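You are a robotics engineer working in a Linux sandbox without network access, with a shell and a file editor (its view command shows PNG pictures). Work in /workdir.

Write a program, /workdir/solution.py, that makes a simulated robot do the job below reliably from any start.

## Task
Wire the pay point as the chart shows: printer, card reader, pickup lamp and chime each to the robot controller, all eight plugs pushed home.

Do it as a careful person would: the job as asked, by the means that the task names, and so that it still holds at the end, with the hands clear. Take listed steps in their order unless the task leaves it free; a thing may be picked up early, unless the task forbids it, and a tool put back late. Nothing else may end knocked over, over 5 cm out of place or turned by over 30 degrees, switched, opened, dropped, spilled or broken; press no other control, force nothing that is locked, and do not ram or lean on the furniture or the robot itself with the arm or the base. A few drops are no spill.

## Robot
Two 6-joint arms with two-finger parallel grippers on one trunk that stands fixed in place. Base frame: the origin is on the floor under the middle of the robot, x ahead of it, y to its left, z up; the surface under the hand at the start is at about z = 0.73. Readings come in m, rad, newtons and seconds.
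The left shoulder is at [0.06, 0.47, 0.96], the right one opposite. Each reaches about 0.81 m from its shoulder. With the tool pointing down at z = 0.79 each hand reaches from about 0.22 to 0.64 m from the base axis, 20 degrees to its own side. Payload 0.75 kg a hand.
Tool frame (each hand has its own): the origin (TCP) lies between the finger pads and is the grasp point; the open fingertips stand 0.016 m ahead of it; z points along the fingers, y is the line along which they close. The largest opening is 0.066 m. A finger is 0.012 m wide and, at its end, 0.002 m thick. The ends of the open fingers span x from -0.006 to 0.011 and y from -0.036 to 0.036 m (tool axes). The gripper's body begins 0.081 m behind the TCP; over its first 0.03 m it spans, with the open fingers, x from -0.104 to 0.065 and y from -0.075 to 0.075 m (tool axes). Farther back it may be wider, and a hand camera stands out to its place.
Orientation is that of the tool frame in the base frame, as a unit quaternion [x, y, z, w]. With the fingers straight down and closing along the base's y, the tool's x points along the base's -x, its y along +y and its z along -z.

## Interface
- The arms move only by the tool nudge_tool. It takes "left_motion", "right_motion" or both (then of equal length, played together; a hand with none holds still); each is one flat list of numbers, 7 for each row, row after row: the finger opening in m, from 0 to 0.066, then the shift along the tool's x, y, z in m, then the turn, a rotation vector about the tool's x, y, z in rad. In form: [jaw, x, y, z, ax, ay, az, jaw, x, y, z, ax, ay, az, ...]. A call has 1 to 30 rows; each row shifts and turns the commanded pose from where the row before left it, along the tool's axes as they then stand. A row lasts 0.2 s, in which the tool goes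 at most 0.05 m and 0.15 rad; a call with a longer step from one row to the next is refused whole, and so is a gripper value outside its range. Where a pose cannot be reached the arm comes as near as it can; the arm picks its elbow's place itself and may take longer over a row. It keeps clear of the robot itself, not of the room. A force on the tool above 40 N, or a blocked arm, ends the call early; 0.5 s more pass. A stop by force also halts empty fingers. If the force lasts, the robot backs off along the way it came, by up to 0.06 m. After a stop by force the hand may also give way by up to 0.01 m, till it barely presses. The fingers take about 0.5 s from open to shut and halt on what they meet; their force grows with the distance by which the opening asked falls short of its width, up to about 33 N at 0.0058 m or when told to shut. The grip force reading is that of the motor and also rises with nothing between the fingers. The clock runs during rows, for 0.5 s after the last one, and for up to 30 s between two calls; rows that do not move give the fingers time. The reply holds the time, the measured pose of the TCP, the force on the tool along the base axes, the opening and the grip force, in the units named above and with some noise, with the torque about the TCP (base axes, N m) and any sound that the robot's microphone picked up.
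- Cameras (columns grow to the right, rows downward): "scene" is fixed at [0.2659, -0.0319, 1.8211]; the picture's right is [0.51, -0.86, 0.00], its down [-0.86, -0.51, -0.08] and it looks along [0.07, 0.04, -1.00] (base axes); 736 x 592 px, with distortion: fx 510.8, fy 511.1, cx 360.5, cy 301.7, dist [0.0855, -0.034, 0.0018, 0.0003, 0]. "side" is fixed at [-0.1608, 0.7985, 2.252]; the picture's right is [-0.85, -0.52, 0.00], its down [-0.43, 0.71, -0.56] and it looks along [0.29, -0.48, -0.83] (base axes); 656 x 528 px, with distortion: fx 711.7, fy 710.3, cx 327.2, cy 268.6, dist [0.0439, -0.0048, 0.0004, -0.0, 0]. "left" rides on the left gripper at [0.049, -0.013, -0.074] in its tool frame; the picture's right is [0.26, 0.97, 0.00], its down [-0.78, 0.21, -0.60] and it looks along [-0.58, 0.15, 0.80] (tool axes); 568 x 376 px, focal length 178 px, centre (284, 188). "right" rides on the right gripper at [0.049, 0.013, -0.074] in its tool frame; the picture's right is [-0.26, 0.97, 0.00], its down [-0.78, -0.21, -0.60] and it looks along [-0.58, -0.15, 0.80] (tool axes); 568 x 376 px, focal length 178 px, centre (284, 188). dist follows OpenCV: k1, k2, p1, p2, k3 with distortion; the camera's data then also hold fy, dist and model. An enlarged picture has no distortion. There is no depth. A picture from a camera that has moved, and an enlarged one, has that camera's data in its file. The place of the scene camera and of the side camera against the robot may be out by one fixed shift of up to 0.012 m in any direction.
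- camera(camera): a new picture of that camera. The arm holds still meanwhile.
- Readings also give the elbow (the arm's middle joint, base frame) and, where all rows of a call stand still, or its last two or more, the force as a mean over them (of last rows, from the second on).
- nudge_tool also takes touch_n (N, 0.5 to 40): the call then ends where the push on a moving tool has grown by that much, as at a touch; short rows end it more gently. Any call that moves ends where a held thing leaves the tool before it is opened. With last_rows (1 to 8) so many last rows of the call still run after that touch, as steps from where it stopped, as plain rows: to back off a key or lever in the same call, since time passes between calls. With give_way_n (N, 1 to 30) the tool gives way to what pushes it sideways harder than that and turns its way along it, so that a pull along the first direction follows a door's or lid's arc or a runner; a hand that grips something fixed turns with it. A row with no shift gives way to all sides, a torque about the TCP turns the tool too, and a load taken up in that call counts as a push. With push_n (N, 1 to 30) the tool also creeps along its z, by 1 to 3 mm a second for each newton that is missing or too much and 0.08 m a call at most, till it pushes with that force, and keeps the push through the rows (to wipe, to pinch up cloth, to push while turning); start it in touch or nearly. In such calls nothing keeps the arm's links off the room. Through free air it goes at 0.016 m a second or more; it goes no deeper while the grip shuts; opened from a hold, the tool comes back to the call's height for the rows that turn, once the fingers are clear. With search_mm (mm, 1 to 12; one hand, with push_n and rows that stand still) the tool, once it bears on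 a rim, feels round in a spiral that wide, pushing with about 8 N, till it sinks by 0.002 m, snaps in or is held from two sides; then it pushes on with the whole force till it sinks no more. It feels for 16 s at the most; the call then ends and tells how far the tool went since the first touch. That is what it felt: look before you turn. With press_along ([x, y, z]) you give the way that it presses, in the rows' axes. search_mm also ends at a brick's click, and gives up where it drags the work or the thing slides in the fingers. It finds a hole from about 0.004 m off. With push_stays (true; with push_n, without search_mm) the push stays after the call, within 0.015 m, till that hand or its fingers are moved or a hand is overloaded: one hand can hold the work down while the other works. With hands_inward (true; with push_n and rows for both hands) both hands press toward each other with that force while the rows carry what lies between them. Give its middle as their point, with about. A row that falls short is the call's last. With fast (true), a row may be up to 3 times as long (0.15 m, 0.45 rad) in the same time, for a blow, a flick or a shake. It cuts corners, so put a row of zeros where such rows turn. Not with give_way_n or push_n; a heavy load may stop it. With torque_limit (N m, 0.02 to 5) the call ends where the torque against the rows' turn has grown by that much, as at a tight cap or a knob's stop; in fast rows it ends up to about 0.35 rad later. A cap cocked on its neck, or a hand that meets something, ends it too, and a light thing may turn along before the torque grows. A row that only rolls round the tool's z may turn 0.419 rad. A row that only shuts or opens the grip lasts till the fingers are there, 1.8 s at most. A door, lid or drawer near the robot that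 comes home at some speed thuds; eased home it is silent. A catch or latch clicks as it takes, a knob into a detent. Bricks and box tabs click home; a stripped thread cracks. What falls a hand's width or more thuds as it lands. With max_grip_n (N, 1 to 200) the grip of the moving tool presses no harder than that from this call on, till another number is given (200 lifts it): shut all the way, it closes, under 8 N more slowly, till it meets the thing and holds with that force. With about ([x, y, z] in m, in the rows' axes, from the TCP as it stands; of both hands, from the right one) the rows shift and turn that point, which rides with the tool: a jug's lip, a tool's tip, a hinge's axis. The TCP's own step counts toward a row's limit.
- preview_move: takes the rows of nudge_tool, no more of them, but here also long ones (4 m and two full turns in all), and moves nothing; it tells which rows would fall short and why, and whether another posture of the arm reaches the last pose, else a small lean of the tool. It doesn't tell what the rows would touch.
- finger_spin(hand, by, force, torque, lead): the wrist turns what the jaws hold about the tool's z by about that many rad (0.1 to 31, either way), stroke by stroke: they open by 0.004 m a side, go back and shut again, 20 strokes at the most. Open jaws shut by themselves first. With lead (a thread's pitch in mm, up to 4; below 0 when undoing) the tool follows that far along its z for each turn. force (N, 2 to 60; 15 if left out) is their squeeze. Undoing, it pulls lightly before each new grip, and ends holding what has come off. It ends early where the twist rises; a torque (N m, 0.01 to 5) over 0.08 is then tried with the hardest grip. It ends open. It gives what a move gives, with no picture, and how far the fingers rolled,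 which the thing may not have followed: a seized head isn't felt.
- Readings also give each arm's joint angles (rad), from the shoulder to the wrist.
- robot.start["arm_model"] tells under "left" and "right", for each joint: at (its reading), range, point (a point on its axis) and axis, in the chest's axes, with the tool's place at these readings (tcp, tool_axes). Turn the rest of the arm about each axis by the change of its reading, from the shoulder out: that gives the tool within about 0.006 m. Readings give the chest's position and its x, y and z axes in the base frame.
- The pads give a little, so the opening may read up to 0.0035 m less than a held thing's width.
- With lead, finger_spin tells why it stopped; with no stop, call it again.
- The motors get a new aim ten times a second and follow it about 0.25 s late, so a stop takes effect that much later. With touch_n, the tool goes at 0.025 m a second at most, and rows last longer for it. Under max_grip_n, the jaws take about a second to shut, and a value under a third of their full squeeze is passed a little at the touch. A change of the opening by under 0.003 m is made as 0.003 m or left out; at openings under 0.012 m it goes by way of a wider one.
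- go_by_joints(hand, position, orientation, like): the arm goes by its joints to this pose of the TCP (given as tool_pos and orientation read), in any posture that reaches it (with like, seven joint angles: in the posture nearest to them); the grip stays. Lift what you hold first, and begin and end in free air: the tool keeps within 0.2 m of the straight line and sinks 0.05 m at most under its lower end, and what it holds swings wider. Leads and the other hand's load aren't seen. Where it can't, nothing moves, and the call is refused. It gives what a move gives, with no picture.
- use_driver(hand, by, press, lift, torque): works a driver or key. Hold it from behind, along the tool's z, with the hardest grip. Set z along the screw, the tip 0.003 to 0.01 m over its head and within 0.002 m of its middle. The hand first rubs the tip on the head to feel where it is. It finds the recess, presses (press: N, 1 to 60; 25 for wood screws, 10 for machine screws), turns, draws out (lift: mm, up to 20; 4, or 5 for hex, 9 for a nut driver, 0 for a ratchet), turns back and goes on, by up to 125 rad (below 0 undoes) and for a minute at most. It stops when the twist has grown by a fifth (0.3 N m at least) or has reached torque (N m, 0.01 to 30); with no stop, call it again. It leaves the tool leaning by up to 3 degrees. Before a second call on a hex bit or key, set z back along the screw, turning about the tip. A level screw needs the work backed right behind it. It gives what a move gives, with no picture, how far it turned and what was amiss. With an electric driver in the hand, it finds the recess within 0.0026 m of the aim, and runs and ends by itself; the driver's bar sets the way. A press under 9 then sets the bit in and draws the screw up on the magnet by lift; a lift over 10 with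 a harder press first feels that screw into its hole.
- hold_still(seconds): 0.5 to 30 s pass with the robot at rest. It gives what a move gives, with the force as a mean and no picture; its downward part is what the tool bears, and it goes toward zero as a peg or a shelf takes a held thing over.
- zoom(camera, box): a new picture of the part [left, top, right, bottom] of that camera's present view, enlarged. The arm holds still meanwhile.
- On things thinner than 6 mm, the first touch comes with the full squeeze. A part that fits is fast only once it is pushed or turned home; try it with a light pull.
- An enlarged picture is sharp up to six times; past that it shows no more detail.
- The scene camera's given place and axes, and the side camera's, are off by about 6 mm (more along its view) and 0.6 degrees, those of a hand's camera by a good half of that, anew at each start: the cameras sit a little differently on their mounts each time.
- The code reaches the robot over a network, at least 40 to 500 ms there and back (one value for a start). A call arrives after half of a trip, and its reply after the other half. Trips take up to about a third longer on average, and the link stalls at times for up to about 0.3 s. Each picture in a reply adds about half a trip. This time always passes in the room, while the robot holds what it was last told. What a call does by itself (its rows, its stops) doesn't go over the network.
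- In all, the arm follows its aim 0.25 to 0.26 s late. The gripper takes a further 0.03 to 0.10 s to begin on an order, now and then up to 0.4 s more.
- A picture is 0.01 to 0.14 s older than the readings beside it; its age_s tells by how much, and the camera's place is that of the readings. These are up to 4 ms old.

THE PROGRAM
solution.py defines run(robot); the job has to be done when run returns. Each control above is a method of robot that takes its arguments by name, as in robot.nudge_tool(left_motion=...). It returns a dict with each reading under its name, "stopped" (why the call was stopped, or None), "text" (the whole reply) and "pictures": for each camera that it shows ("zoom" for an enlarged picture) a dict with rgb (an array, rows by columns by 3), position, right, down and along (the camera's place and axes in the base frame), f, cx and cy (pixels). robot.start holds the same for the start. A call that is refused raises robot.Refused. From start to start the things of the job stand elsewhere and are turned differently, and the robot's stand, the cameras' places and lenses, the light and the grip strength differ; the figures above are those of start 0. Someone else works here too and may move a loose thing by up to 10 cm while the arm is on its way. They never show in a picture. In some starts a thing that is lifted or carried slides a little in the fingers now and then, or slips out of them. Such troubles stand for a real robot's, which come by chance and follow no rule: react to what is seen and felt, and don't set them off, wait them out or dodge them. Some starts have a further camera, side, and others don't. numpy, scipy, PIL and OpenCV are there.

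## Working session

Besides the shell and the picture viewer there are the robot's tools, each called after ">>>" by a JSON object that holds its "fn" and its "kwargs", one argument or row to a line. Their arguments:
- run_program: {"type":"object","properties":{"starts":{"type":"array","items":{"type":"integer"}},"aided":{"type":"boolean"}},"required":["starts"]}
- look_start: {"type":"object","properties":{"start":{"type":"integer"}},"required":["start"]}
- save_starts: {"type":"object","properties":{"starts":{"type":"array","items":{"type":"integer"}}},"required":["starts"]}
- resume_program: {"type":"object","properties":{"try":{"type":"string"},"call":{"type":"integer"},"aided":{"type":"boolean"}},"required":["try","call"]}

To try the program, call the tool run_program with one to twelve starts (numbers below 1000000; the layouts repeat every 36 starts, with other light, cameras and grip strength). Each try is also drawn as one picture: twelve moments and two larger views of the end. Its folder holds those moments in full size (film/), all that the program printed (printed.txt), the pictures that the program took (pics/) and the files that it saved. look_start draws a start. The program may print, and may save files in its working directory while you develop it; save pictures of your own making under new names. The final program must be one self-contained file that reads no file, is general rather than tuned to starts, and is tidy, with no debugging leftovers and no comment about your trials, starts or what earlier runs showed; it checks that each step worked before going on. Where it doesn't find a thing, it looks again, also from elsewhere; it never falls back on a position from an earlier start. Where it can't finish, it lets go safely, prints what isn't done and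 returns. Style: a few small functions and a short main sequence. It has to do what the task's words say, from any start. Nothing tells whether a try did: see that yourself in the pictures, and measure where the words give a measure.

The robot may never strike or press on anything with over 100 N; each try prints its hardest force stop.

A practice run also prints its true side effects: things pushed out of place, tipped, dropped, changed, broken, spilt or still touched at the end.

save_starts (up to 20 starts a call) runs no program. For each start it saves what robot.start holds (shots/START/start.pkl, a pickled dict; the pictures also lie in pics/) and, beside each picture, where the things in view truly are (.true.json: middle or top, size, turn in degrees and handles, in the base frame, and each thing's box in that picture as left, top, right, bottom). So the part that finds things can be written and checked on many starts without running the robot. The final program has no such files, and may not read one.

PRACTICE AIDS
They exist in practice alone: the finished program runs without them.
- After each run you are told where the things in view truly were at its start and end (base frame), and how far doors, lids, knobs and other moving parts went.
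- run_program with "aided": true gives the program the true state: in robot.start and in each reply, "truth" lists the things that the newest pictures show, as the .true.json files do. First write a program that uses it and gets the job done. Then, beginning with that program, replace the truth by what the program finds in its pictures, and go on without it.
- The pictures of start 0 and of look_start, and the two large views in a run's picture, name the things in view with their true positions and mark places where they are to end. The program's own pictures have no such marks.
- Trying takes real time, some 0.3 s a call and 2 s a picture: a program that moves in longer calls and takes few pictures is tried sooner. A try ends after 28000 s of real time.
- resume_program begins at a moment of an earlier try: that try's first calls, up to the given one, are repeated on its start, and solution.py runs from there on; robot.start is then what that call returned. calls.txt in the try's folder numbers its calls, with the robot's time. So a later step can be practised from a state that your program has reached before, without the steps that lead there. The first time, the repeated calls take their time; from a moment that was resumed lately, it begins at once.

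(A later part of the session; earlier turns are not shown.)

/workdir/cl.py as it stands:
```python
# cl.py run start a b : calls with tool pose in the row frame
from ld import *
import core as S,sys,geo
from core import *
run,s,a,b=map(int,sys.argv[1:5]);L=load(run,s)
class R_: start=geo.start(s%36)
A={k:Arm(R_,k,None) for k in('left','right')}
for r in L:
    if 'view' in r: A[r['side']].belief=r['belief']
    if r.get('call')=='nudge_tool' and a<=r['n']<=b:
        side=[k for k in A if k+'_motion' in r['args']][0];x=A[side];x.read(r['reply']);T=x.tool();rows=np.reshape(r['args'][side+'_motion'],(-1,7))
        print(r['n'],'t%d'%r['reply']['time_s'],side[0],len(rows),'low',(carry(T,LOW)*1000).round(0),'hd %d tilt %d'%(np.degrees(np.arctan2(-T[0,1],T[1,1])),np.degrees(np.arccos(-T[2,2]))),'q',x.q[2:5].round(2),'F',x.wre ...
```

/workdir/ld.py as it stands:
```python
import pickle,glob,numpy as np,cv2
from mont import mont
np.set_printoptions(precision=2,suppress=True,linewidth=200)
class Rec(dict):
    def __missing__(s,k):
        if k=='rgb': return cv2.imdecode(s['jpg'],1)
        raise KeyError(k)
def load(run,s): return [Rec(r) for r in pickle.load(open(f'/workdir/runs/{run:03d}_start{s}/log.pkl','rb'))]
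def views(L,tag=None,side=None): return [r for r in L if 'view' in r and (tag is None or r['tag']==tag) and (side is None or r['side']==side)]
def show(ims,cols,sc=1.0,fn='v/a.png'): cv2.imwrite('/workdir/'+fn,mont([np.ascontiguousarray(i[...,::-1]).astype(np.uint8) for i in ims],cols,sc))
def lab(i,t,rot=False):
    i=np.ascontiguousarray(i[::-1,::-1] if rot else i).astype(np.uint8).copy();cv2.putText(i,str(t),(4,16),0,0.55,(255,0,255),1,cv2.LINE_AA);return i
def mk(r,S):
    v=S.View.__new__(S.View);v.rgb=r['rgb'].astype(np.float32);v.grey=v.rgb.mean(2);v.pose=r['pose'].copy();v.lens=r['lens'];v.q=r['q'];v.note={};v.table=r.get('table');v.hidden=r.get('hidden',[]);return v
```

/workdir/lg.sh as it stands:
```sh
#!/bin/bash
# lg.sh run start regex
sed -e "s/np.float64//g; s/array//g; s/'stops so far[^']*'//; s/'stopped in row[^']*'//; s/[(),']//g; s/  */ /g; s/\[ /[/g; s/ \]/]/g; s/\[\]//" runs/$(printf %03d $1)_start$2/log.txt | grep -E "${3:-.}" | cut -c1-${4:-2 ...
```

```bash
cd /workdir && for s in 3 5; do echo "#### $s"; ./lg.sh 13 $s '=====|SURVEY|DRAW|Starting|STOP|HEARD|INSPECT|entered' 190; done
```

```text
#### 3
SURVEY n28 b:-66 177 10-36 16 13 g:-93 -51 0-95 -216 0 w:-115 429 8-91 267 8 r:46 -415 -13
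===== plug_in n28 t61 right green -93 -51 0 controller SOUND tilt 22 q [0.71 0.83 1.26 -0.35 0.81 0.92]
 entered True n57 tip [1.58 0.45 0.07] rot [-0. 6. -3.] F [-3.2 -1.9 2.7] w 10.6 slip [-0.4 1.9 -15.4]
 HEARD 68 nudge_tool [heard: snap]
 INSPECT n76 controller SOUND [0.1 0.2 0.9 -1.3 -16.3 13.]
SURVEY n85 b:-66 177 10-36 16 12 g:-95 -216 1 w:-115 429 8-91 267 8 r:45 -415 -1381 -251 -3
===== plug_in n85 t157 right green -95 -216 1 chime IN tilt 22 q [0.26 0.53 1.86 -0.25 0.41 0.46]
 entered True n111 tip [1.38 0.08 -0.64] rot [-4. 7. -3.] F [-8. -1.4 5.5] w 10.6 slip [0.2 0.6 -6.1]
 HEARD 122 nudge_tool [heard: snap]
 INSPECT n130 chime IN [0.9 -0.1 -0.5 2.1 -50.2 6.6]
SURVEY n138 b:-66 177 10-36 15 10 g: w:-115 430 8-91 268 9 r:46 -415 -1381 -250 -2
DRAW red 81 -250 -2
===== tug n138 t252 right -108 -276 -100 [-0.12 0. 0.]
 HEARD 147 nudge_tool [heard: pop]
SURVEY n161 b:-36 15 10-66 178 11 g:-121 -334 -42 w:-115 429 7-91 268 10 r:-39 -378 -3-31 -249 -7
 INSPECT n167 chime IN None
 INSPECT n170 controller SOUND [0.1 0. 0.7 -0.9 -37. 28.]
===== plug_in n171 t318 left blue -66 178 11 printer NET tilt 22 q [0.47 0.6 1.73 -0.36 0.49 0.75]
 entered True n199 tip [2.07 0.11 0.04] rot [0. -2. 3.] F [-5. 1.9 1.9] w 13.9 slip [-1.3 0.9 9.3]
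 HEARD 209 nudge_tool [heard: snap]
 INSPECT n217 printer NET [0.5 0.7 -0.3 46.7 -22.6 5.3]
SURVEY n226 b:-42 19 -42 g:-121 -334 -42 w:-91 268 9-115 429 7 r:-31 -249 -6-39 -378 -2
===== plug_in n226 t438 right red -31 -249 -6 controller LAMP tilt 26 q [0.8 0.93 1.08 -0.43 0.88 1.03]
 entered True n255 tip [4.26 0.71 0.59] rot [-19. 27. 29.] F [-18.7 -9.2 5.1] w 11.8 slip [-2. 1.5 -34.2]
 HEARD 256 nudge_tool [heard: snap]
 INSPECT n263 controller LAMP [0.1 0.2 0.5 -1. -39.9 0.6]
SURVEY n272 b:-42 19 -42 g:-102 -304 -37 w:-115 430 8-91 267 9 r:-55 -371 -50
===== plug_in n272 t523 right red -55 -371 -50 lamp POWER tilt 22 q [0.53 0.65 1.63 -0.36 0.58 0.79]
 entered True n298 tip [1.83 0.13 -0.23] rot [-2. 3. -1.] F [-7.7 -2.6 3.6] w 11.8 slip [-1.5 1. -17.3]
 HEARD 306 nudge_tool [heard: snap]
 INSPECT n314 lamp POWER [0. 0.1 0.6 -4.3 -3. 0.3]
SURVEY n322 b:-42 18 -42 g:-75 -234 -38 w:-91 267 9-115 429 7 r:
===== plug_in n322 t622 left blue -42 18 -42 controller NET tilt 32 q [0.9 1.03 0.91 -0.55 0.9 1.16]
 entered False n353 tip [-0.12 -5. -9.74] rot [11. 5. -23.] F [-14.5 7.3 0.4] w 13.9 slip [-1.5 2.4 -56.1]
 STOP 367 stopped in row 3 left hand: it sank and bears again or is held from two sides; the commanded pose is now th
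 entered True n368 tip [5.39 -0.4 1.01] rot [22. -65. -14.] F [-0.5 1. 0.1] w 13.9 slip [-3.3 4.6 -154.5]
 HEARD 376 nudge_tool [heard: snap]
 INSPECT n384 controller NET [-0.8 0.2 1.4 -12.6 21.2 -63.2]
SURVEY n393 b: g:-74 -233 -38 w:-115 429 7-91 268 9 r:
===== relay n393 t745 left white -91 268 9 -130 26 0 tilt 22
SURVEY n422 b: g:-75 -233 -37 w:-133 16 -12-148 335 50 r:
===== plug_in n422 t810 left white -148 335 50 reader DATA tilt 22 q [0.71 0.79 1.34 -0.36 0.74 0.92]
 STOP 448 stopped in row 3 left hand: it sank and bears again or is held from two sides; the commanded pose is now th
 HEARD 448 nudge_tool [heard: snap]
 entered True n448 tip [9.19 -0.28 -0.95] rot [19. 55. -9.] F [0.2 1.5 -2.2] w 16.0 slip [-0. 0.6 -25.3]
 INSPECT n456 reader DATA [-0.6 -0.3 0.7 -5.3 -38.6 -3.]
SURVEY n465 b: g:-75 -233 -37 w:-134 12 -21 r:
===== plug_in n465 t916 right white -134 12 -21 controller PAY tilt 38 q [0.92 1.03 0.96 -0.71 0.87 1.3]
 STOP 492 stopped in row 3 right hand: it sank and bears again or is held from two sides; the commanded pose is now t
 HEARD 492 nudge_tool [heard: snap]
 entered True n492 tip [6.52 1.1 -0.43] rot [-6. 58. 47.] F [-2. -2.5 2.7] w 16.0 slip [-0.4 0.1 -0.9]
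 INSPECT n500 controller PAY [-1.8 0.2 1.2 12.9 -30. 9.9]
SURVEY n509 b: g:-74 -233 -38 w: r:
===== plug_in n509 t1000 right green -74 -233 -38 chime IN tilt 26 q [0.27 0.51 1.92 -0.41 0.31 0.62]
 entered True n536 tip [2.48 0.07 -0.03] rot [-0. 3. 1.] F [-7.2 -0.8 4.7] w 10.6 slip [-1.4 0.8 -3.5]
 HEARD 545 nudge_tool [heard: snap]
 INSPECT n551 chime IN [1. -0. -0.5 -0.2 -52.2 -6.6]
 INSPECT n554 chime IN [1.1 -0. -0.5 1.6 -61.6 -4.3]
 INSPECT n557 lamp POWER [-0.1 0.1 0.7 -2.9 -7.4 27.5]
 INSPECT n560 controller SOUND [0.1 0.3 0.7 -2.2 -42.1 4.4]
 INSPECT n563 controller LAMP [-0.1 0. 0.7 5.9 -19.4 38.5]
 INSPECT n566 controller PAY [-1.9 0.3 1.2 -2.8 -24.5 6.7]
 INSPECT n573 controller NET [-0.8 -0.2 1.3 -16.4 -4.3 42.1]
 INSPECT n577 reader DATA [-0.6 -0.2 0.7 -7.4 -32.9 -4.9]
 INSPECT n580 printer NET [-0.5 -0.3 0.2 3.4 -70.2 74.8]
#### 5
SURVEY n28 b:-94 172 -3-104 6 -3 g:-37 -219 0-40 -55 1 w:-145 127 -5-128 293 -5 r:-125 -143 -32-213 -283 -32
===== plug_in n28 t69 left blue -94 172 -3 printer NET tilt 22 q [0.48 0.59 1.75 -0.37 0.47 0.8]
 entered True n56 tip [2.19 -0.54 0.1] rot [-0. 5. 0.] F [-5.7 1.4 3.4] w 13.8 slip [-2. 1.8 11.1]
 HEARD 65 nudge_tool [heard: snap]
 INSPECT n73 printer NET [1. 0.7 -0.6 27. -48.7 -0.3]
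SURVEY n81 b:-109 9 -49 g:-37 -219 0-39 -54 0 w:-144 128 -14-297 680 93 r:-125 -144 -32-213 -283 -32
===== plug_in n81 t147 left blue -109 9 -49 controller NET tilt 32 q [0.9 1.03 0.93 -0.56 0.88 1.21]
 STOP 109 stopped in row 3 left hand: it sank and bears again or is held from two sides; the commanded pose is now th
 entered True n110 tip [5.87 -0.59 1.] rot [10. -43. -8.] F [-0.9 0.4 2.4] w 13.8 slip [-1.7 2.2 -56.]
 HEARD 117 nudge_tool [heard: snap]
 INSPECT n125 controller NET [-0.7 0.1 1.5 -19.3 8.7 -55.8]
SURVEY n134 b: g:-37 -220 1-40 -56 -1 w:-99 128 -5-127 292 -9C r:-126 -143 -32-213 -283 -32
===== relay n134 t242 left white -99 128 -5 -130 26 0 tilt 22
SURVEY n164 b: g:-40 -55 2-37 -219 0 w:-129 15 -30-127 294 2C r:-125 -143 -32-213 -283 -32
===== plug_in n164 t313 right white -129 15 -30 controller PAY tilt 38 q [0.93 1.03 0.96 -0.72 0.86 1.28]
 entered True n191 tip [3.78 0.28 0.25] rot [-10. -57. 28.] F [-12.6 -6.1 0.6] w 15.9 slip [-0.8 1.4 -92.]
 HEARD 196 nudge_tool [heard: snap]
 INSPECT n204 controller PAY [-1.6 -0.1 1.3 39.7 28.4 24.8]
SURVEY n213 b: g:-37 -220 1-39 -54 0 w:-128 295 4C r:-126 -144 -32-213 -283 -32
===== plug_in n213 t408 right green -39 -54 0 controller SOUND tilt 22 q [0.72 0.83 1.28 -0.36 0.79 0.89]
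 entered True n240 tip [2.61 -0.06 0.24] rot [-3. 2. 1.] F [-5.4 -4. 0.3] w 10.8 slip [-1. 0.7 -16.7]
 HEARD 248 nudge_tool [heard: snap]
 INSPECT n256 controller SOUND [-0.5 0.2 1.2 -4.7 -1.7 23.3]
SURVEY n265 b: g:-37 -219 0 w:-127 294 3C-297 651 -87 r:-214 -283 -31-119 -147 -35
 INSPECT n269 controller PAY [-2.1 -0.2 1.7 11.6 44.9 18.9]
===== plug_in n269 t508 right green -37 -219 0 chime IN tilt 26 q [0.27 0.51 1.94 -0.43 0.29 0.6]
 entered True n294 tip [2.36 -0.13 -0.39] rot [-2. 0. -1.] F [-6. -0.7 2.3] w 10.8 slip [-1.1 0.5 13.3]
 HEARD 304 nudge_tool [heard: snap]
 INSPECT n311 chime IN [1. -0.1 -0.3 3.5 -46.5 4.8]
SURVEY n319 b: g: w:-127 295 3C108 120 178 r:-112 -155 -28-213 -283 -31
 INSPECT n323 controller PAY [-1.7 -0.1 1.3 39.3 28.5 24.9]
===== plug_in n323 t606 right red -213 -283 -31 lamp POWER tilt 22 q [0.53 0.64 1.65 -0.38 0.56 0.77]
 STOP 348 stopped in row 3 right hand: it sank and bears again or is held from two sides; the commanded pose is now t
 HEARD 348 nudge_tool [heard: snap]
 entered True n348 tip [10.05 0.03 -1.06] rot [-9. 24. 10.] F [-2.8 -0.3 5.5] w 11.6 slip [-0.6 -0.2 -20.]
 INSPECT n355 lamp POWER [-0.4 0.3 0.9 0. -16.1 -1.2]
SURVEY n363 b: g: w:-127 294 2C109 119 178 r:-113 -157 -35
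 INSPECT n367 controller PAY [-2.2 -0.1 1.7 11.5 47.7 20.7]
===== plug_in n367 t698 right red -113 -157 -35 controller LAMP tilt 22 q [0.79 0.95 1.03 -0.35 0.93 0.91]
 STOP 393 stopped in row 3 right hand: it sank and bears again or is held from two sides; the commanded pose is now t
 HEARD 393 nudge_tool [heard: snap]
 entered True n393 tip [9.78 -0.05 -1.03] rot [-20. 59. 31.] F [-0.2 -0.6 1.6] w 11.6 slip [-1.2 1. 6.8]
 INSPECT n400 controller LAMP [0.2 0.4 0.3 -0.2 -50.7 1.7]
SURVEY n409 b: g: w:109 119 179 r:
DRAW white 109 119 179
===== tug n409 t780 left -150 70 130 [-0.12 0. 0.]
 HEARD 419 nudge_tool [heard: pop]
SURVEY n432 b: g: w:-108 41 2-132 300 33C r:
 INSPECT n440 controller PAY None
===== plug_in n440 t843 right white -108 41 2 controller PAY tilt 32 q [0.9 1.05 0.88 -0.55 0.93 1.12]
 entered False n469 tip [-0.68 8.47 -2.33] rot [0. -48. 31.] F [-6. 3.8 1.3] w 15.9 slip [-1.1 1.4 -67.7]
 entered True n484 tip [2.08 0.34 0.25] rot [-21. -13. 3.] F [-10.8 -5.6 -2.9] w 15.9 slip [-1.8 3.3 -171.2]
 HEARD 490 nudge_tool [heard: snap]
 INSPECT n498 controller PAY [-0.7 0. 1.2 21.9 4.4 4.9]
SURVEY n507 b: g: w:-131 299 28C r:
DRAW white -131 299 28
===== tug n507 t972 left -180 272 -150 [-0.08 -0.06 0.]
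SURVEY n529 b: g: w:-207 251 56109 119 178 r:
 INSPECT n533 controller PAY [-0.7 -0.1 1.3 0.3 3.7 0.3]
===== plug_in n535 t1008 left white -207 251 56 reader DATA tilt 22 q [0.71 0.79 1.35 -0.37 0.72 0.97]
 entered False n563 tip [-0.76 2.96 -17.97] rot [21. 176. -20.] F [-12.5 1. -1.9] w 15.9 slip [-0.4 -1.8 122.7]
Starting over with this step: the white plug has slid in the fingers.
SURVEY n594 b: g: w:-89 187 1-289 681 95 r:
 INSPECT n598 controller PAY [-0.8 -0. 1.3 -0.4 5.5 -0.6]
===== plug_in n600 t1146 left white -89 187 1 reader DATA tilt 22 q [0.71 0.79 1.35 -0.37 0.72 0.97]
 entered False n627 tip [-0.69 2.09 -17.57] rot [16. 189. -16.] F [-11.9 1.4 -1.5] w 15.9 slip [-0.2 -2. 146.1]
Starting over with this step: the white plug has slid in the fingers.
SURVEY n658 b: g: w:-88 187 2 r:
===== plug_in n658 t1277 left white -88 187 2 reader DATA tilt 22 q [0.71 0.79 1.35 -0.37 0.72 0.98]
 entered True n686 tip [3.53 -0.1 1.19] rot [23. -16. -30.] F [-11. 2.1 -7.] w 15.9 slip [-0.8 1.3 -37.6]
 HEARD 691 nudge_tool [heard: snap]
 INSPECT n699 reader DATA [-0.9 0.1 1. -33.2 30.7 -40.7]
 INSPECT n703 chime IN [0.9 -0.1 -0.3 1. -51.1 0.6]
 INSPECT n707 lamp POWER [-0.3 0.3 0.8 -1.4 -17.7 0.1]
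 INSPECT n710 controller SOUND [-0.7 0.3 1.3 -7.2 -6.7 12.1]
 INSPECT n713 controller LAMP [0.1 0.3 0.4 -0.9 -46.3 2.3]
 INSPECT n716 controller PAY [-0.8 -0.1 1.3 18.9 -3.2 4.3]
 INSPECT n722 controller NET [-0.7 0.2 1.2 -20.5 -6.7 -51.9]
 INSPECT n726 reader DATA [-1. 0.1 1. -36.3 30.3 -40.5]
 INSPECT n729 printer NET [0.9 0.8 -0.5 45. -39.5 4.5]
```

```bash
cd /workdir && ./lg.sh 13 5 '.' 170 | awk '/plug_in n535/,/SURVEY n594/' | grep -v locate; ./lg.sh 13 5 '.' 170 | awk '/plug_in n600/,/INSPECT n699/' | grep -E 'lined|looked|entered|lean|pinched'; python cl.py 13 5 556 566
```

```text
===== plug_in n535 t1008 left white -207 251 56 reader DATA tilt 22 q [0.71 0.79 1.35 -0.37 0.72 0.97]
 fit 540 white 0.93 [-0.2 0.4 0.9 16.7 -0.7 -6.2]
 fit 543 white 0.95 [-0.6 -0. 0.3 20.1 13.3 -0.1]
 pinched n546 miss [1.85 -0.5 0.37] w 15.9 grip 29.5
 fit 550 white 0.79 [0.7 -0. 1.5 1.6 -59.9 -9.9]
 fit 550 white 0.84 [0.8 -0.4 1.5 -3.8 -63.2 -27.7]
 fit 550 white 0.58 [5.4 1.2 -0.5 72.4 -183.3 -36.]
 looked n550 tip [-218.03 40.26 37.66] rot [24. -58. 981.] F [0.7 0.8 -2.] w 15.9 slip [0.7 1.5 -59.9]
 fit 554 white 0.82 [-0. -0.2 0.3 0.4 -8.8 -5.7]
 fit 554 white 0.82 [-0.1 -0.4 0.3 -2.1 -9.1 -15.1]
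 fit 554 white 0.81 [-0. -0.5 0.3 -10.3 -10.7 -22.2]
 looked n554 tip [-51.16 -3.88 44.15] rot [-15. -20. -13.] F [0.9 1.1 0.7] w 15.9 slip [0.7 1.8 -68.7]
 fit 558 white 0.86 [-0.5 0. -1.1 -1.7 63.7 4.]
 looked n558 tip [-15.67 -2.26 0.11] rot [-8. 60. 5.] F [-3.4 1.9 0.8] w 15.9 slip [0.2 0.6 -5.]
 lined n560 tip [-1.21 -0.91 1.19] rot [-3. -6. -1.] F [-0.4 -0.8 0.9] w 15.9 slip [0.2 0.6 -5.]
 fit 563 white 0.99 [-0.6 0.1 -2.4 -2. 127.7 5.5]
 looked n563 tip [-0.76 2.96 -17.97] rot [21. 176. -20.] F [-12.5 1. -1.9] w 15.9 slip [-0.4 -1.8 122.7]
 entered False n563 tip [-0.76 2.96 -17.97] rot [21. 176. -20.] F [-12.5 1. -1.9] w 15.9 slip [-0.4 -1.8 122.7]
 fit 569 white 0.85 [-0.1 -0. -0.1 -0.7 14.3 2.2]
 fit 569 white 0.82 [-0.1 0.1 -0.1 -2.9 13. 5.4]
 fit 569 white 0.82 [-0. 0.1 -0.2 -4.7 14.5 7.3]
 looked n569 tip [-54.6 0.8 39.89] rot [1. 16. 1.] F [2.4 -2. -1.4] w 15.9 slip [-0.5 -1.9 137.]
 fit 573 white 0.75 [0.4 -0.1 1.2 -1. -50.3 -6.1]
 fit 573 white 0.78 [0.3 -0.4 1.3 -9.5 -50.4 -18.7]
 fit 573 white 0.63 [2. 0.5 0.6 -15.8 -83.3 -6.8]
 looked n573 tip [-15.49 -3.16 3.48] rot [-9. -56. -19.] F [-3.7 2.4 0.7] w 15.9 slip [0. -0.8 86.7]
 lined n575 tip [-1.92 0.57 0.72] rot [0. 1. -3.] F [-2.5 2. 0.8] w 15.9 slip [0. -0.8 86.7]
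 fit 578 white 0.77 [-0.6 -0. -1. -1.6 73.9 -1.6]
 fit 578 white 0.94 [-1.2 0.4 -4.4 -1.7 214.3 14.4]
Starting over with this step: the white plug has slid in the fingers.
SURVEY n594 b: g: w:-89 187 1-289 681 95 r:
 pinched n610 miss [0.54 0.07 0.15] w 15.9 grip 30.3
 looked n614 tip [-121.14 0.47 32.89] rot [1. -25. 4.] F [0.2 -0.3 -1.5] w 15.9 slip [0.9 1.3 -36.3]
 looked n618 tip [-53.98 0.29 40.24] rot [2. -10. -6.] F [-1.1 1.7 0.1] w 15.9 slip [1.1 1.4 -47.8]
 looked n622 tip [-17.2 -4.02 1.33] rot [2. 51. 0.] F [-2.5 2.3 0.4] w 15.9 slip [0.5 0.5 10.]
 lined n624 tip [-1.07 -1.27 1.55] rot [-5. -8. -2.] F [0. 0.3 0.9] w 15.9 slip [0.5 0.5 10.]
 looked n627 tip [-0.69 2.09 -17.57] rot [16. 189. -16.] F [-11.9 1.4 -1.5] w 15.9 slip [-0.2 -2. 146.1]
 entered False n627 tip [-0.69 2.09 -17.57] rot [16. 189. -16.] F [-11.9 1.4 -1.5] w 15.9 slip [-0.2 -2. 146.1]
 looked n633 tip [-52.99 -0.52 37.33] rot [10. 6. -4.] F [2.6 -2.6 -2.1] w 15.9 slip [-0.4 -2. 151.5]
 looked n637 tip [-16.9 -3.39 3.55] rot [-8. -27. -12.] F [-2.7 1.9 0.8] w 15.9 slip [-0. -1.2 129.6]
 lined n639 tip [-2.81 0.93 -0.54] rot [2. 0. -1.] F [-2.8 1.3 1.5] w 15.9 slip [-0. -1.2 129.6]
 pinched n669 miss [0.39 1.63 -0.87] w 15.9 grip 30.3
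 looked n673 tip [-121.69 -0.26 30.7] rot [11. 40. 38.] F [0.8 0.1 -1.7] w 15.9 slip [0.6 -0.2 24.1]
 looked n677 tip [-55.03 -1.83 40.62] rot [3. -5. -13.] F [-1.7 2.3 -0.1] w 15.9 slip [0.8 -0.3 21.2]
 looked n681 tip [-15.26 -2.33 2.32] rot [-4. 2. -2.] F [-2.4 2.6 1.1] w 15.9 slip [0.2 0. 26.7]
 lined n683 tip [-2.16 0.21 -0.14] rot [2. 0. -1.] F [-3. 1.3 0.1] w 15.9 slip [0.2 0. 26.7]
 looked n686 tip [3.53 -0.1 1.19] rot [23. -16. -30.] F [-11. 2.1 -7.] w 15.9 slip [-0.8 1.3 -37.6]
 entered True n686 tip [3.53 -0.1 1.19] rot [23. -16. -30.] F [-11. 2.1 -7.] w 15.9 slip [-0.8 1.3 -37.6]
 lean 4 n687 tip [3.68 -0.11 0.8] rot [4. 4. -4.] F [-9.1 1.4 5.2] w 15.9 slip [-0.8 1.3 -37.6]
 lean 7 n688 tip [3.7 -0.1 0.67] rot [5. 8. -0.] F [-10.6 1.4 2.8] w 15.9 slip [-0.8 1.3 -37.6]
 lean 10 n689 tip [4.07 -0.15 0.55] rot [3. 5. 3.] F [-11.2 0. 6.7] w 15.9 slip [-0.8 1.3 -37.6]
 lean 13 n690 tip [4.35 -0.29 0.7] rot [0. 2. 2.] F [-14.4 0.5 -0.9] w 15.9 slip [-0.8 1.3 -37.6]
 lean 16 n691 tip [8.01 -0.03 1.7] rot [-3. -11. -1.] F [-9.6 -0.9 -8.5] w 15.9 slip [-0.8 1.3 -37.6]
 lean 0 n692 tip [8.25 -0.25 1.26] rot [-10. -6. 2.] F [-3.7 0. 7.] w 15.9 slip [-0.8 1.3 -37.6]
556 t1069 l 3 low [-49. 188.  40.] hd 0 tilt 18 q [ 1.43 -0.32  0.74] F [-3.  2.  1.] w16 
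557 t1070 l 3 low [-44. 189.  38.] hd 0 tilt 18 q [ 1.4  -0.3   0.75] F [-3.  2.  1.] w16 
559 t1073 l 5 low [-31. 188.  39.] hd 0 tilt 21 q [ 1.4  -0.37  0.71] F [0. 0. 1.] w16 
560 t1074 l 2 low [-29. 190.  37.] hd 0 tilt 22 q [ 1.4  -0.38  0.71] F [-0. -1.  1.] w16 
561 t1075 l 3 low [-29. 194.  32.] hd 1 tilt 21 q [ 1.38 -0.37  0.72] F [-4.  2.  0.] w16 
562 t1086 l 3 low [-28. 195.  23.] hd 0 tilt 18 q [ 1.35 -0.32  0.75] F [-12.   1.  -2.] w16 
564 t1088 l 4 low [-28. 198.  23.] hd 0 tilt 19 q [ 1.38 -0.35  0.72] F [-1. -4. -2.] w16 
565 t1089 l 3 low [-30. 207.  26.] hd 0 tilt 19 q [ 1.41 -0.35  0.72] F [ 4. -3. -2.] w16 
566 t1091 l 3 low [-40. 198.  26.] hd 0 tilt 19 q [ 1.41 -0.34  0.73] F [ 2. -1. -1.] w16 
```

```bash
cd /workdir && for s in 0 3 5 16; do ./lg.sh 13 $s 'lined|entered|=====' 130 | grep -v tug | grep -v relay | awk '/=====/{a=$5" "$6" "$10" "$11" "$13} /lined/{l=$4" "$5" "$6" rot "$8" "$9" "$10} /entered/{print a" | "l" | "$2" "$3" "$5" "$6" "$7}'; done; cat cl.py; cat t8.py
```

```text
right green controller SOUND 22 | [-1.67 0.58 0.09] rot [2. 0. -1.] | True n60 [6.76 0.11 0.9]
right green chime IN 26 | [-1.7 -1.44 0.2] rot [1. -3. -2.] | True n110 [6.64 -0.15 0.79]
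left blue printer NET 22 | [-1.9 -0.41 -0.39] rot [1. 1. 1.] | True n160 [2.16 -0.3 0.04]
left blue controller NET 32 | [-1.84 -0.41 -0.63] rot [1. -1. 5.] | True n216 [1.64 -0.54 0.54]
left white reader DATA 22 | [-1.93 0.32 0.74] rot [1. 2. 1.] | True n296 [3.93 -0.63 0.9]
right red lamp POWER 32 | [-0.92 -0.05 -0.58] rot [3. 3. -3.] | True n346 [7.96 -0.15 0.21]
right white controller PAY 38 | [-2.15 -0.29 0.33] rot [-3. 2. 2.] | False n438 [-0.79 4.7 -1.01]
right white controller PAY 38 | [-1.1 0.12 -0.23] rot [4. 1. 2.] | True n453 [2.83 0.1 1.26]
right red controller LAMP 32 | [-2.46 0.01 -1.05] rot [-4. 0. -3.] | True n536 [7.04 0.31 -0.33]
right green controller SOUND 22 | [-0.56 1. 0.25] rot [3. -3. 3.] | True n57 [1.58 0.45 0.07]
right green chime IN 22 | [-2.18 -0.6 0.1] rot [-3. 2. -3.] | True n111 [1.38 0.08 -0.64]
left blue printer NET 22 | [-3.15 -0. 0.22] rot [2. -2. -3.] | True n199 [2.07 0.11 0.04]
right red controller LAMP 26 | [-1.85 -1.04 -0.14] rot [2. 3. -2.] | True n255 [4.26 0.71 0.59]
right red lamp POWER 22 | [-3.56 -0.15 -0.16] rot [-3. 0. -2.] | True n298 [1.83 0.13 -0.23]
left blue controller NET 32 | [-1.89 -0.28 0.29] rot [-0. -0. -1.] | False n353 [-0.12 -5. -9.74]
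left blue controller NET 32 | [-2.43 0.83 -0.33] rot [-2. -1. 3.] | True n368 [5.39 -0.4 1.01]
left white reader DATA 22 | [-2.67 -0.29 0.1] rot [1. -1. 2.] | True n448 [9.19 -0.28 -0.95]
right white controller PAY 38 | [-2.19 -0.1 0.32] rot [0. 3. -2.] | True n492 [6.52 1.1 -0.43]
right green chime IN 26 | [-1.81 -0.45 1.05] rot [1. 2. 0.] | True n536 [2.48 0.07 -0.03]
left blue printer NET 22 | [-2.18 -1.01 0.15] rot [-1. 0. -1.] | True n56 [2.19 -0.54 0.1]
left blue controller NET 32 | [-2.21 0.23 0.3] rot [2. 3. -2.] | True n110 [5.87 -0.59 1.]
right white controller PAY 38 | [-2.73 -0.16 0.26] rot [-0. -0. 0.] | True n191 [3.78 0.28 0.25]
right green controller SOUND 22 | [-2.48 1.14 -0.57] rot [-5. -0. 2.] | True n240 [2.61 -0.06 0.24]
right green chime IN 26 | [-2.5 -0.57 -0.6] rot [0. 7. -5.] | True n294 [2.36 -0.13 -0.39]
right red lamp POWER 22 | [-2.01 -0.32 -0.25] rot [-1. 4. -3.] | True n348 [10.05 0.03 -1.06]
right red controller LAMP 22 | [-1.75 -0.26 -0.19] rot [1. 2. -1.] | True n393 [9.78 -0.05 -1.03]
right white controller PAY 32 | [-3.48 0.41 -0.27] rot [-4. -1. 1.] | False n469 [-0.68 8.47 -2.33]
right white controller PAY 32 | [-1.61 0.06 0.36] rot [-1. -3. -2.] | True n484 [2.08 0.34 0.25]
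left white reader DATA 22 | [-1.21 -0.91 1.19] rot [-3. -6. -1.] | False n563 [-0.76 2.96 -17.97]
left white reader DATA 22 | [-1.07 -1.27 1.55] rot [-5. -8. -2.] | False n627 [-0.69 2.09 -17.57]
left white reader DATA 22 | [-2.16 0.21 -0.14] rot [2. 0. -1.] | True n686 [3.53 -0.1 1.19]
left blue controller NET 32 | [-1.18 1.14 -0.68] rot [1. 4. 5.] | True n131 [5.74 -0.33 0.77]
left blue printer NET 22 | [-2.04 -0.56 0.71] rot [3. -2. 4.] | True n182 [1.33 -0.53 -0.38]
right green chime IN 26 | [-2.38 0.01 -0.79] rot [1. 2. -1.] | True n240 [8.37 0.14 0.47]
right red lamp POWER 22 | [-1.72 0.22 0.26] rot [3. 2. 2.] | True n288 [9.01 -0.05 0.16]
right green controller SOUND 22 | [-3.62 -0.54 0.27] rot [-3. -2. 3.] | True n334 [6.79 0.24 1.12]
left white reader DATA 22 | [-2.88 0.11 0.52] rot [6. -2. -2.] | True n414 [4.39 -0.4 0.75]
right white controller PAY 38 | [-1.47 1.62 -0.05] rot [5. -2. 5.] | False n465 [-1.53 5.25 -1.06]
right white controller PAY 38 | [-1.41 1.29 1.] rot [-1. 1. 5.] | True n480 [3.88 0.6 0.89]
# cl.py run start a b : calls with tool pose in the row frame
from ld import *
import core as S,sys,geo
from core import *
run,s,a,b=map(int,sys.argv[1:5]);L=load(run,s)
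class R_: start=geo.start(s%36)
A={k:Arm(R_,k,None) for k in('left','right')}
for r in L:
    if 'view' in r: A[r['side']].belief=r['belief']
    if r.get('call')=='nudge_tool' and a<=r['n']<=b:
        side=[k for k in A if k+'_motion' in r['args']][0];x=A[side];x.read(r['reply']);T=x.tool();rows=np.reshape(r['args'][side+'_motion'],(-1,7))
        print(r['n'],'t%d'%r['reply']['time_s'],side[0],len(rows),'low',(carry(T,LOW)*1000).round(0),'hd %d tilt %d'%(np.degrees(np.arctan2(-T[0,1],T[1,1])),np.degrees(np.arccos(-T[2,2]))),'q',x.q[2:5].round(2),'F',x.wrench[:3].round(0),'w%.0f'%(x.width*1000),(r['reply']['stopped'] or '')[:60])
# t8.py run start first last [cols] : hand pictures with the fitted plugs
from ld import *
import core as S,sys
from core import *
run,s,a,b=map(int,sys.argv[1:5]);cols=int(sys.argv[5]) if len(sys.argv)>5 else 3
only=len(sys.argv)>6
L=load(run,s);ims=[]
for r in views(L):
    if not a<=r['view']<=b or (only and 'fits' not in r): continue
    v=mk(r,S);i=r['rgb'].copy()
    for c,p0,sp,P,q in r.get('fits',[]):
        lead=[l for l in LEADS if l.colour==c][0]
        for part in(lead.body,lead.tip):
            for u in v.project(carry(P,outline(v,part,P,40)[0])):
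                if abs(u).max()<2000: cv2.circle(i,tuple((u*16).round().astype(int).tolist()),12,(255,0,255),-1,cv2.LINE_AA,4)
    ims.append(lab(i,(r['view'],r['side'],r['tag'],[round(f[4],2) for f in r.get('fits',[])][:4]),1))
show(ims[:cols*4],cols,min(1,1500/568/cols))
```

```bash
cd /workdir && python t8.py 13 5 549 579 3 only
```

```text
(no output)
```

View /workdir/v/a.png

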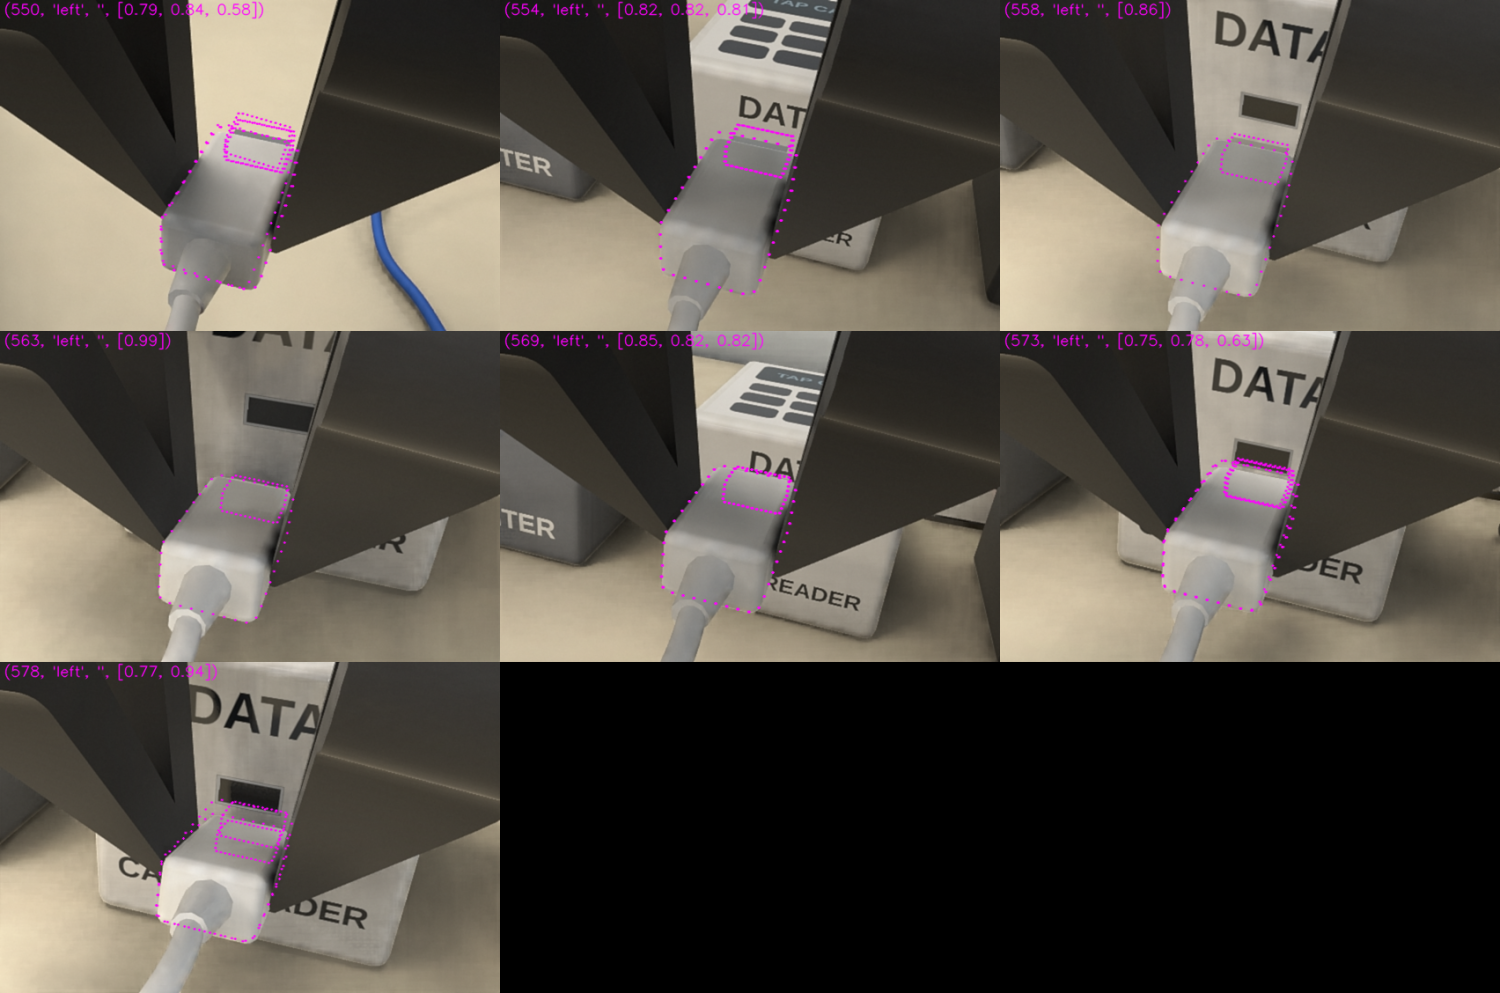

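```bash
cd /workdir && python cl.py 13 3 139 152; python cl.py 13 5 410 422; cat t10.py; python t10.py 13 3:2,5:9,16:1
```

```text
139 t273 r 22 low [-108. -285.  106.] hd 79 tilt 5 q [1.88 0.11 0.92] F [-1.  0.  1.] w26 
141 t275 r 6 low [-107. -283.   31.] hd 80 tilt 6 q [1.91 0.14 0.72] F [1. 0. 1.] w26 
142 t277 r 3 low [-111. -282.   10.] hd 80 tilt 5 q [1.92 0.15 0.67] F [-0. -0.  1.] w26 
143 t278 r 2 low [-112. -282.    1.] hd 80 tilt 5 q [1.93 0.14 0.65] F [-1. -2.  6.] w26 
144 t279 r 3 low [-111. -282.    1.] hd 80 tilt 5 q [1.92 0.14 0.64] F [-1. -1.  5.] w3 
145 t281 r 2 low [-117. -283.    2.] hd 80 tilt 5 q [1.92 0.14 0.68] F [ 0.  1. -2.] w3 
146 t282 r 2 low [-112. -280.   12.] hd 80 tilt 5 q [1.92 0.15 0.67] F [ 1.  1. -2.] w3 
147 t285 r 14 low [-218. -280.   18.] hd 80 tilt 6 q [2.35 0.19 0.43] F [ 3.  2. -1.] w3 
148 t286 r 2 low [-229. -281.   15.] hd 79 tilt 6 q [2.37 0.2  0.43] F [3. 1. 0.] w3 
149 t288 r 2 low [-228. -281.   14.] hd 79 tilt 6 q [2.37 0.2  0.42] F [2. 2. 1.] w3 
150 t289 r 3 low [-228. -281.    2.] hd 79 tilt 6 q [2.37 0.22 0.37] F [2. 0. 3.] w3 
151 t290 r 3 low [-226. -281.    2.] hd 79 tilt 6 q [2.37 0.22 0.36] F [4. 1. 5.] w20 
152 t292 r 6 low [-243. -284.   47.] hd 79 tilt 5 q [2.41 0.16 0.53] F [ 2.  1. -2.] w21 
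410 t787 l 23 low [-152.   82.   99.] hd -49 tilt 4 q [ 1.11 -0.02  1.16] F [-2.  3. -0.] w26 
412 t790 l 5 low [-149.   71.   36.] hd -49 tilt 6 q [ 1.13 -0.01  1.  ] F [0. 1. 0.] w26 
413 t791 l 3 low [-154.   74.   10.] hd -49 tilt 5 q [ 1.15 -0.01  0.96] F [1. 0. 1.] w26 
414 t792 l 2 low [-155.   74.    1.] hd -49 tilt 5 q [ 1.15 -0.01  0.94] F [0. 1. 6.] w26 
415 t793 l 3 low [-154.   75.    1.] hd -50 tilt 5 q [ 1.15 -0.01  0.94] F [-1.  2.  6.] w1 
416 t794 l 2 low [-157.   78.    1.] hd -49 tilt 4 q [ 1.15 -0.01  0.96] F [ 0.  1. -1.] w1 
417 t795 l 2 low [-158.   80.    3.] hd -49 tilt 3 q [ 1.15 -0.01  0.98] F [ 0.  1. -2.] w1 
418 t797 l 2 low [-153.   73.   14.] hd -50 tilt 6 q [ 1.15 -0.01  0.96] F [ 1. -1. -1.] w1 
419 t800 l 14 low [-270.   73.   16.] hd -50 tilt 6 q [ 1.52 -0.05  0.78] F [ 2. -3. -1.] w1 
420 t801 l 2 low [-269.   72.   17.] hd -50 tilt 6 q [ 1.52 -0.05  0.77] F [ 1. -2. -2.] w1 
421 t802 l 2 low [-268.   68.   12.] hd -50 tilt 8 q [ 1.52 -0.06  0.74] F [ 1. -0.  1.] w1 
422 t804 l 3 low [-268.   68.   12.] hd -50 tilt 8 q [ 1.52 -0.06  0.74] F [ 0. -0.  1.] w19 
# t10.py run starts [survey index] : scene model against the truth
from ld import *
import core as S,sys,time
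from core import *
run=int(sys.argv[1]);ims=[]
COL=dict(blue=(0,0,255),green=(0,160,0),white=(200,0,200),red=(255,0,0))
for item in sys.argv[2].split(','):
    s,k=(list(map(int,item.split(':')))+[0])[:2]
    L=load(run,s);R=views(L,'survey')[4*k:4*k+4];V=[mk(r,S) for r in R]
    for v,r in zip(V,R): v.hidden=[carry(r['tool'],finger(sd,r['width']+0.001,75)) for sd in (-1,1)]
    if run==12:
        import geo
        class R_: start=geo.start(s)
        F=globals().setdefault('F',Faces())
        for v,r in zip(V,R):
            a=Arm(R_,r['side'],F);a.belief,a.cov,a.mount=r['belief'].copy(),r['cov'].copy(),r['mount'];a.located_at=r['q']+1;a.locate(v)
            v.hidden=[carry(a.tool(v.q),finger(sd,r['width']+0.001,75)) for sd in (-1,1)]
    t=time.time();sc=Scene(V);t1=time.time()-t
    res=0.0015;corner=np.array([0.1,0.66,0.003]);size=(880,280)
    im=np.zeros((size[1],size[0],3),np.float32);w=np.zeros(im.shape[:2],np.float32)+1e-6
    for v,m in sc.views:
        ok=v.flatten((1-shade(v,v.hidden)).astype(np.float32),corner,-Y*res,-X*res,size)
        d=np.exp(-((corner[1]-np.arange(size[0])*res-v.pose[1,3])/0.08)**2)+1e-20
        ok=ok*d*1e20**0;ok=np.where(ok>0,ok+1e-5,0);im+=v.flatten(v.rgb,corner,-Y*res,-X*res,size)*ok[...,None];w+=ok
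    im=(im/w[...,None]).clip(0,255).astype(np.uint8);px=lambda p:tuple(((corner-p)[1::-1]/res*16).round().astype(int).tolist())
    truth={(t['name'],*t['centre']):t for r in R for t in (r['truth'] or []) if 'plug' in t['name']}
    B=inv(frame(ROW_GUESS)@offset(R[-1]['belief'][ROW]));out=[]
    for lead in LEADS:
        t=time.time();C=sc.cable(lead);t2=time.time()-t
        for c in C: cv2.circle(im,px(carry(c,-X*.014)),10,(255,255,0),-1,cv2.LINE_AA,4)
        T=[t for t in truth.values() if t['name'].startswith(lead.colour) and t['centre'][2]<0.755];e=[]
        for P in sc.plugs[lead]:
            cov=sc.covered(lead,P)
            cv2.arrowedLine(im,px(carry(P,-X*.03)),px(carry(P,X*.02)),(0,0,0) if not cov else (255,0,255),1+cov,cv2.LINE_AA,4,0.3)
            c=carry(P,X*(lead.reach-0.04)/2)
            if T:
                t=min(T,key=lambda t:norm(carry(B,t['centre'])-c));d=(c-carry(B,t['centre']))[:2]*1000
                e.append('%d,%d,%d%s'%(*d,(np.degrees(np.arctan2(P[1,0],P[0,0]))-t['yaw']-90+180)%360-180,'C'*cov+''.join(o.colour[0] for o in LEADS if cov and o is not lead and (sc.shows(o,carry(P,grid(np.arange(-26,-4,3),np.arange(-19,19,3),np.arange(-4,40,3))*MM))>0.5).sum()>5)))
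        out.append('%s %d/%d %s'%(lead.colour[0],len(sc.plugs[lead]),len(T),' '.join(e)))
    print(item,*out,'%.1fs %.1fs'%(t1,t2),sep=' | ')
    ims.append(lab(im,item))
show(ims[:8],2,0.88)
3:2 | b 2/2 0,0,0 1,-1,1 | g 0/0  | w 2/2 0,0,0 0,1,1 | r 2/2 2,-3,0 2,-1,6 | 2.6s 0.0s
5:9 | b 0/0  | g 0/0  | w 2/2 12,-6,4 16,-3,6Cb | r 0/0  | 1.4s 0.0s
16:1 | b 2/2 12,6,0 13,5,0 | g 2/2 13,5,0Cr 13,4,-1 | w 2/2 11,6,0 12,7,0 | r 2/2 14,4,0 14,5,1 | 4.6s 0.1s
```

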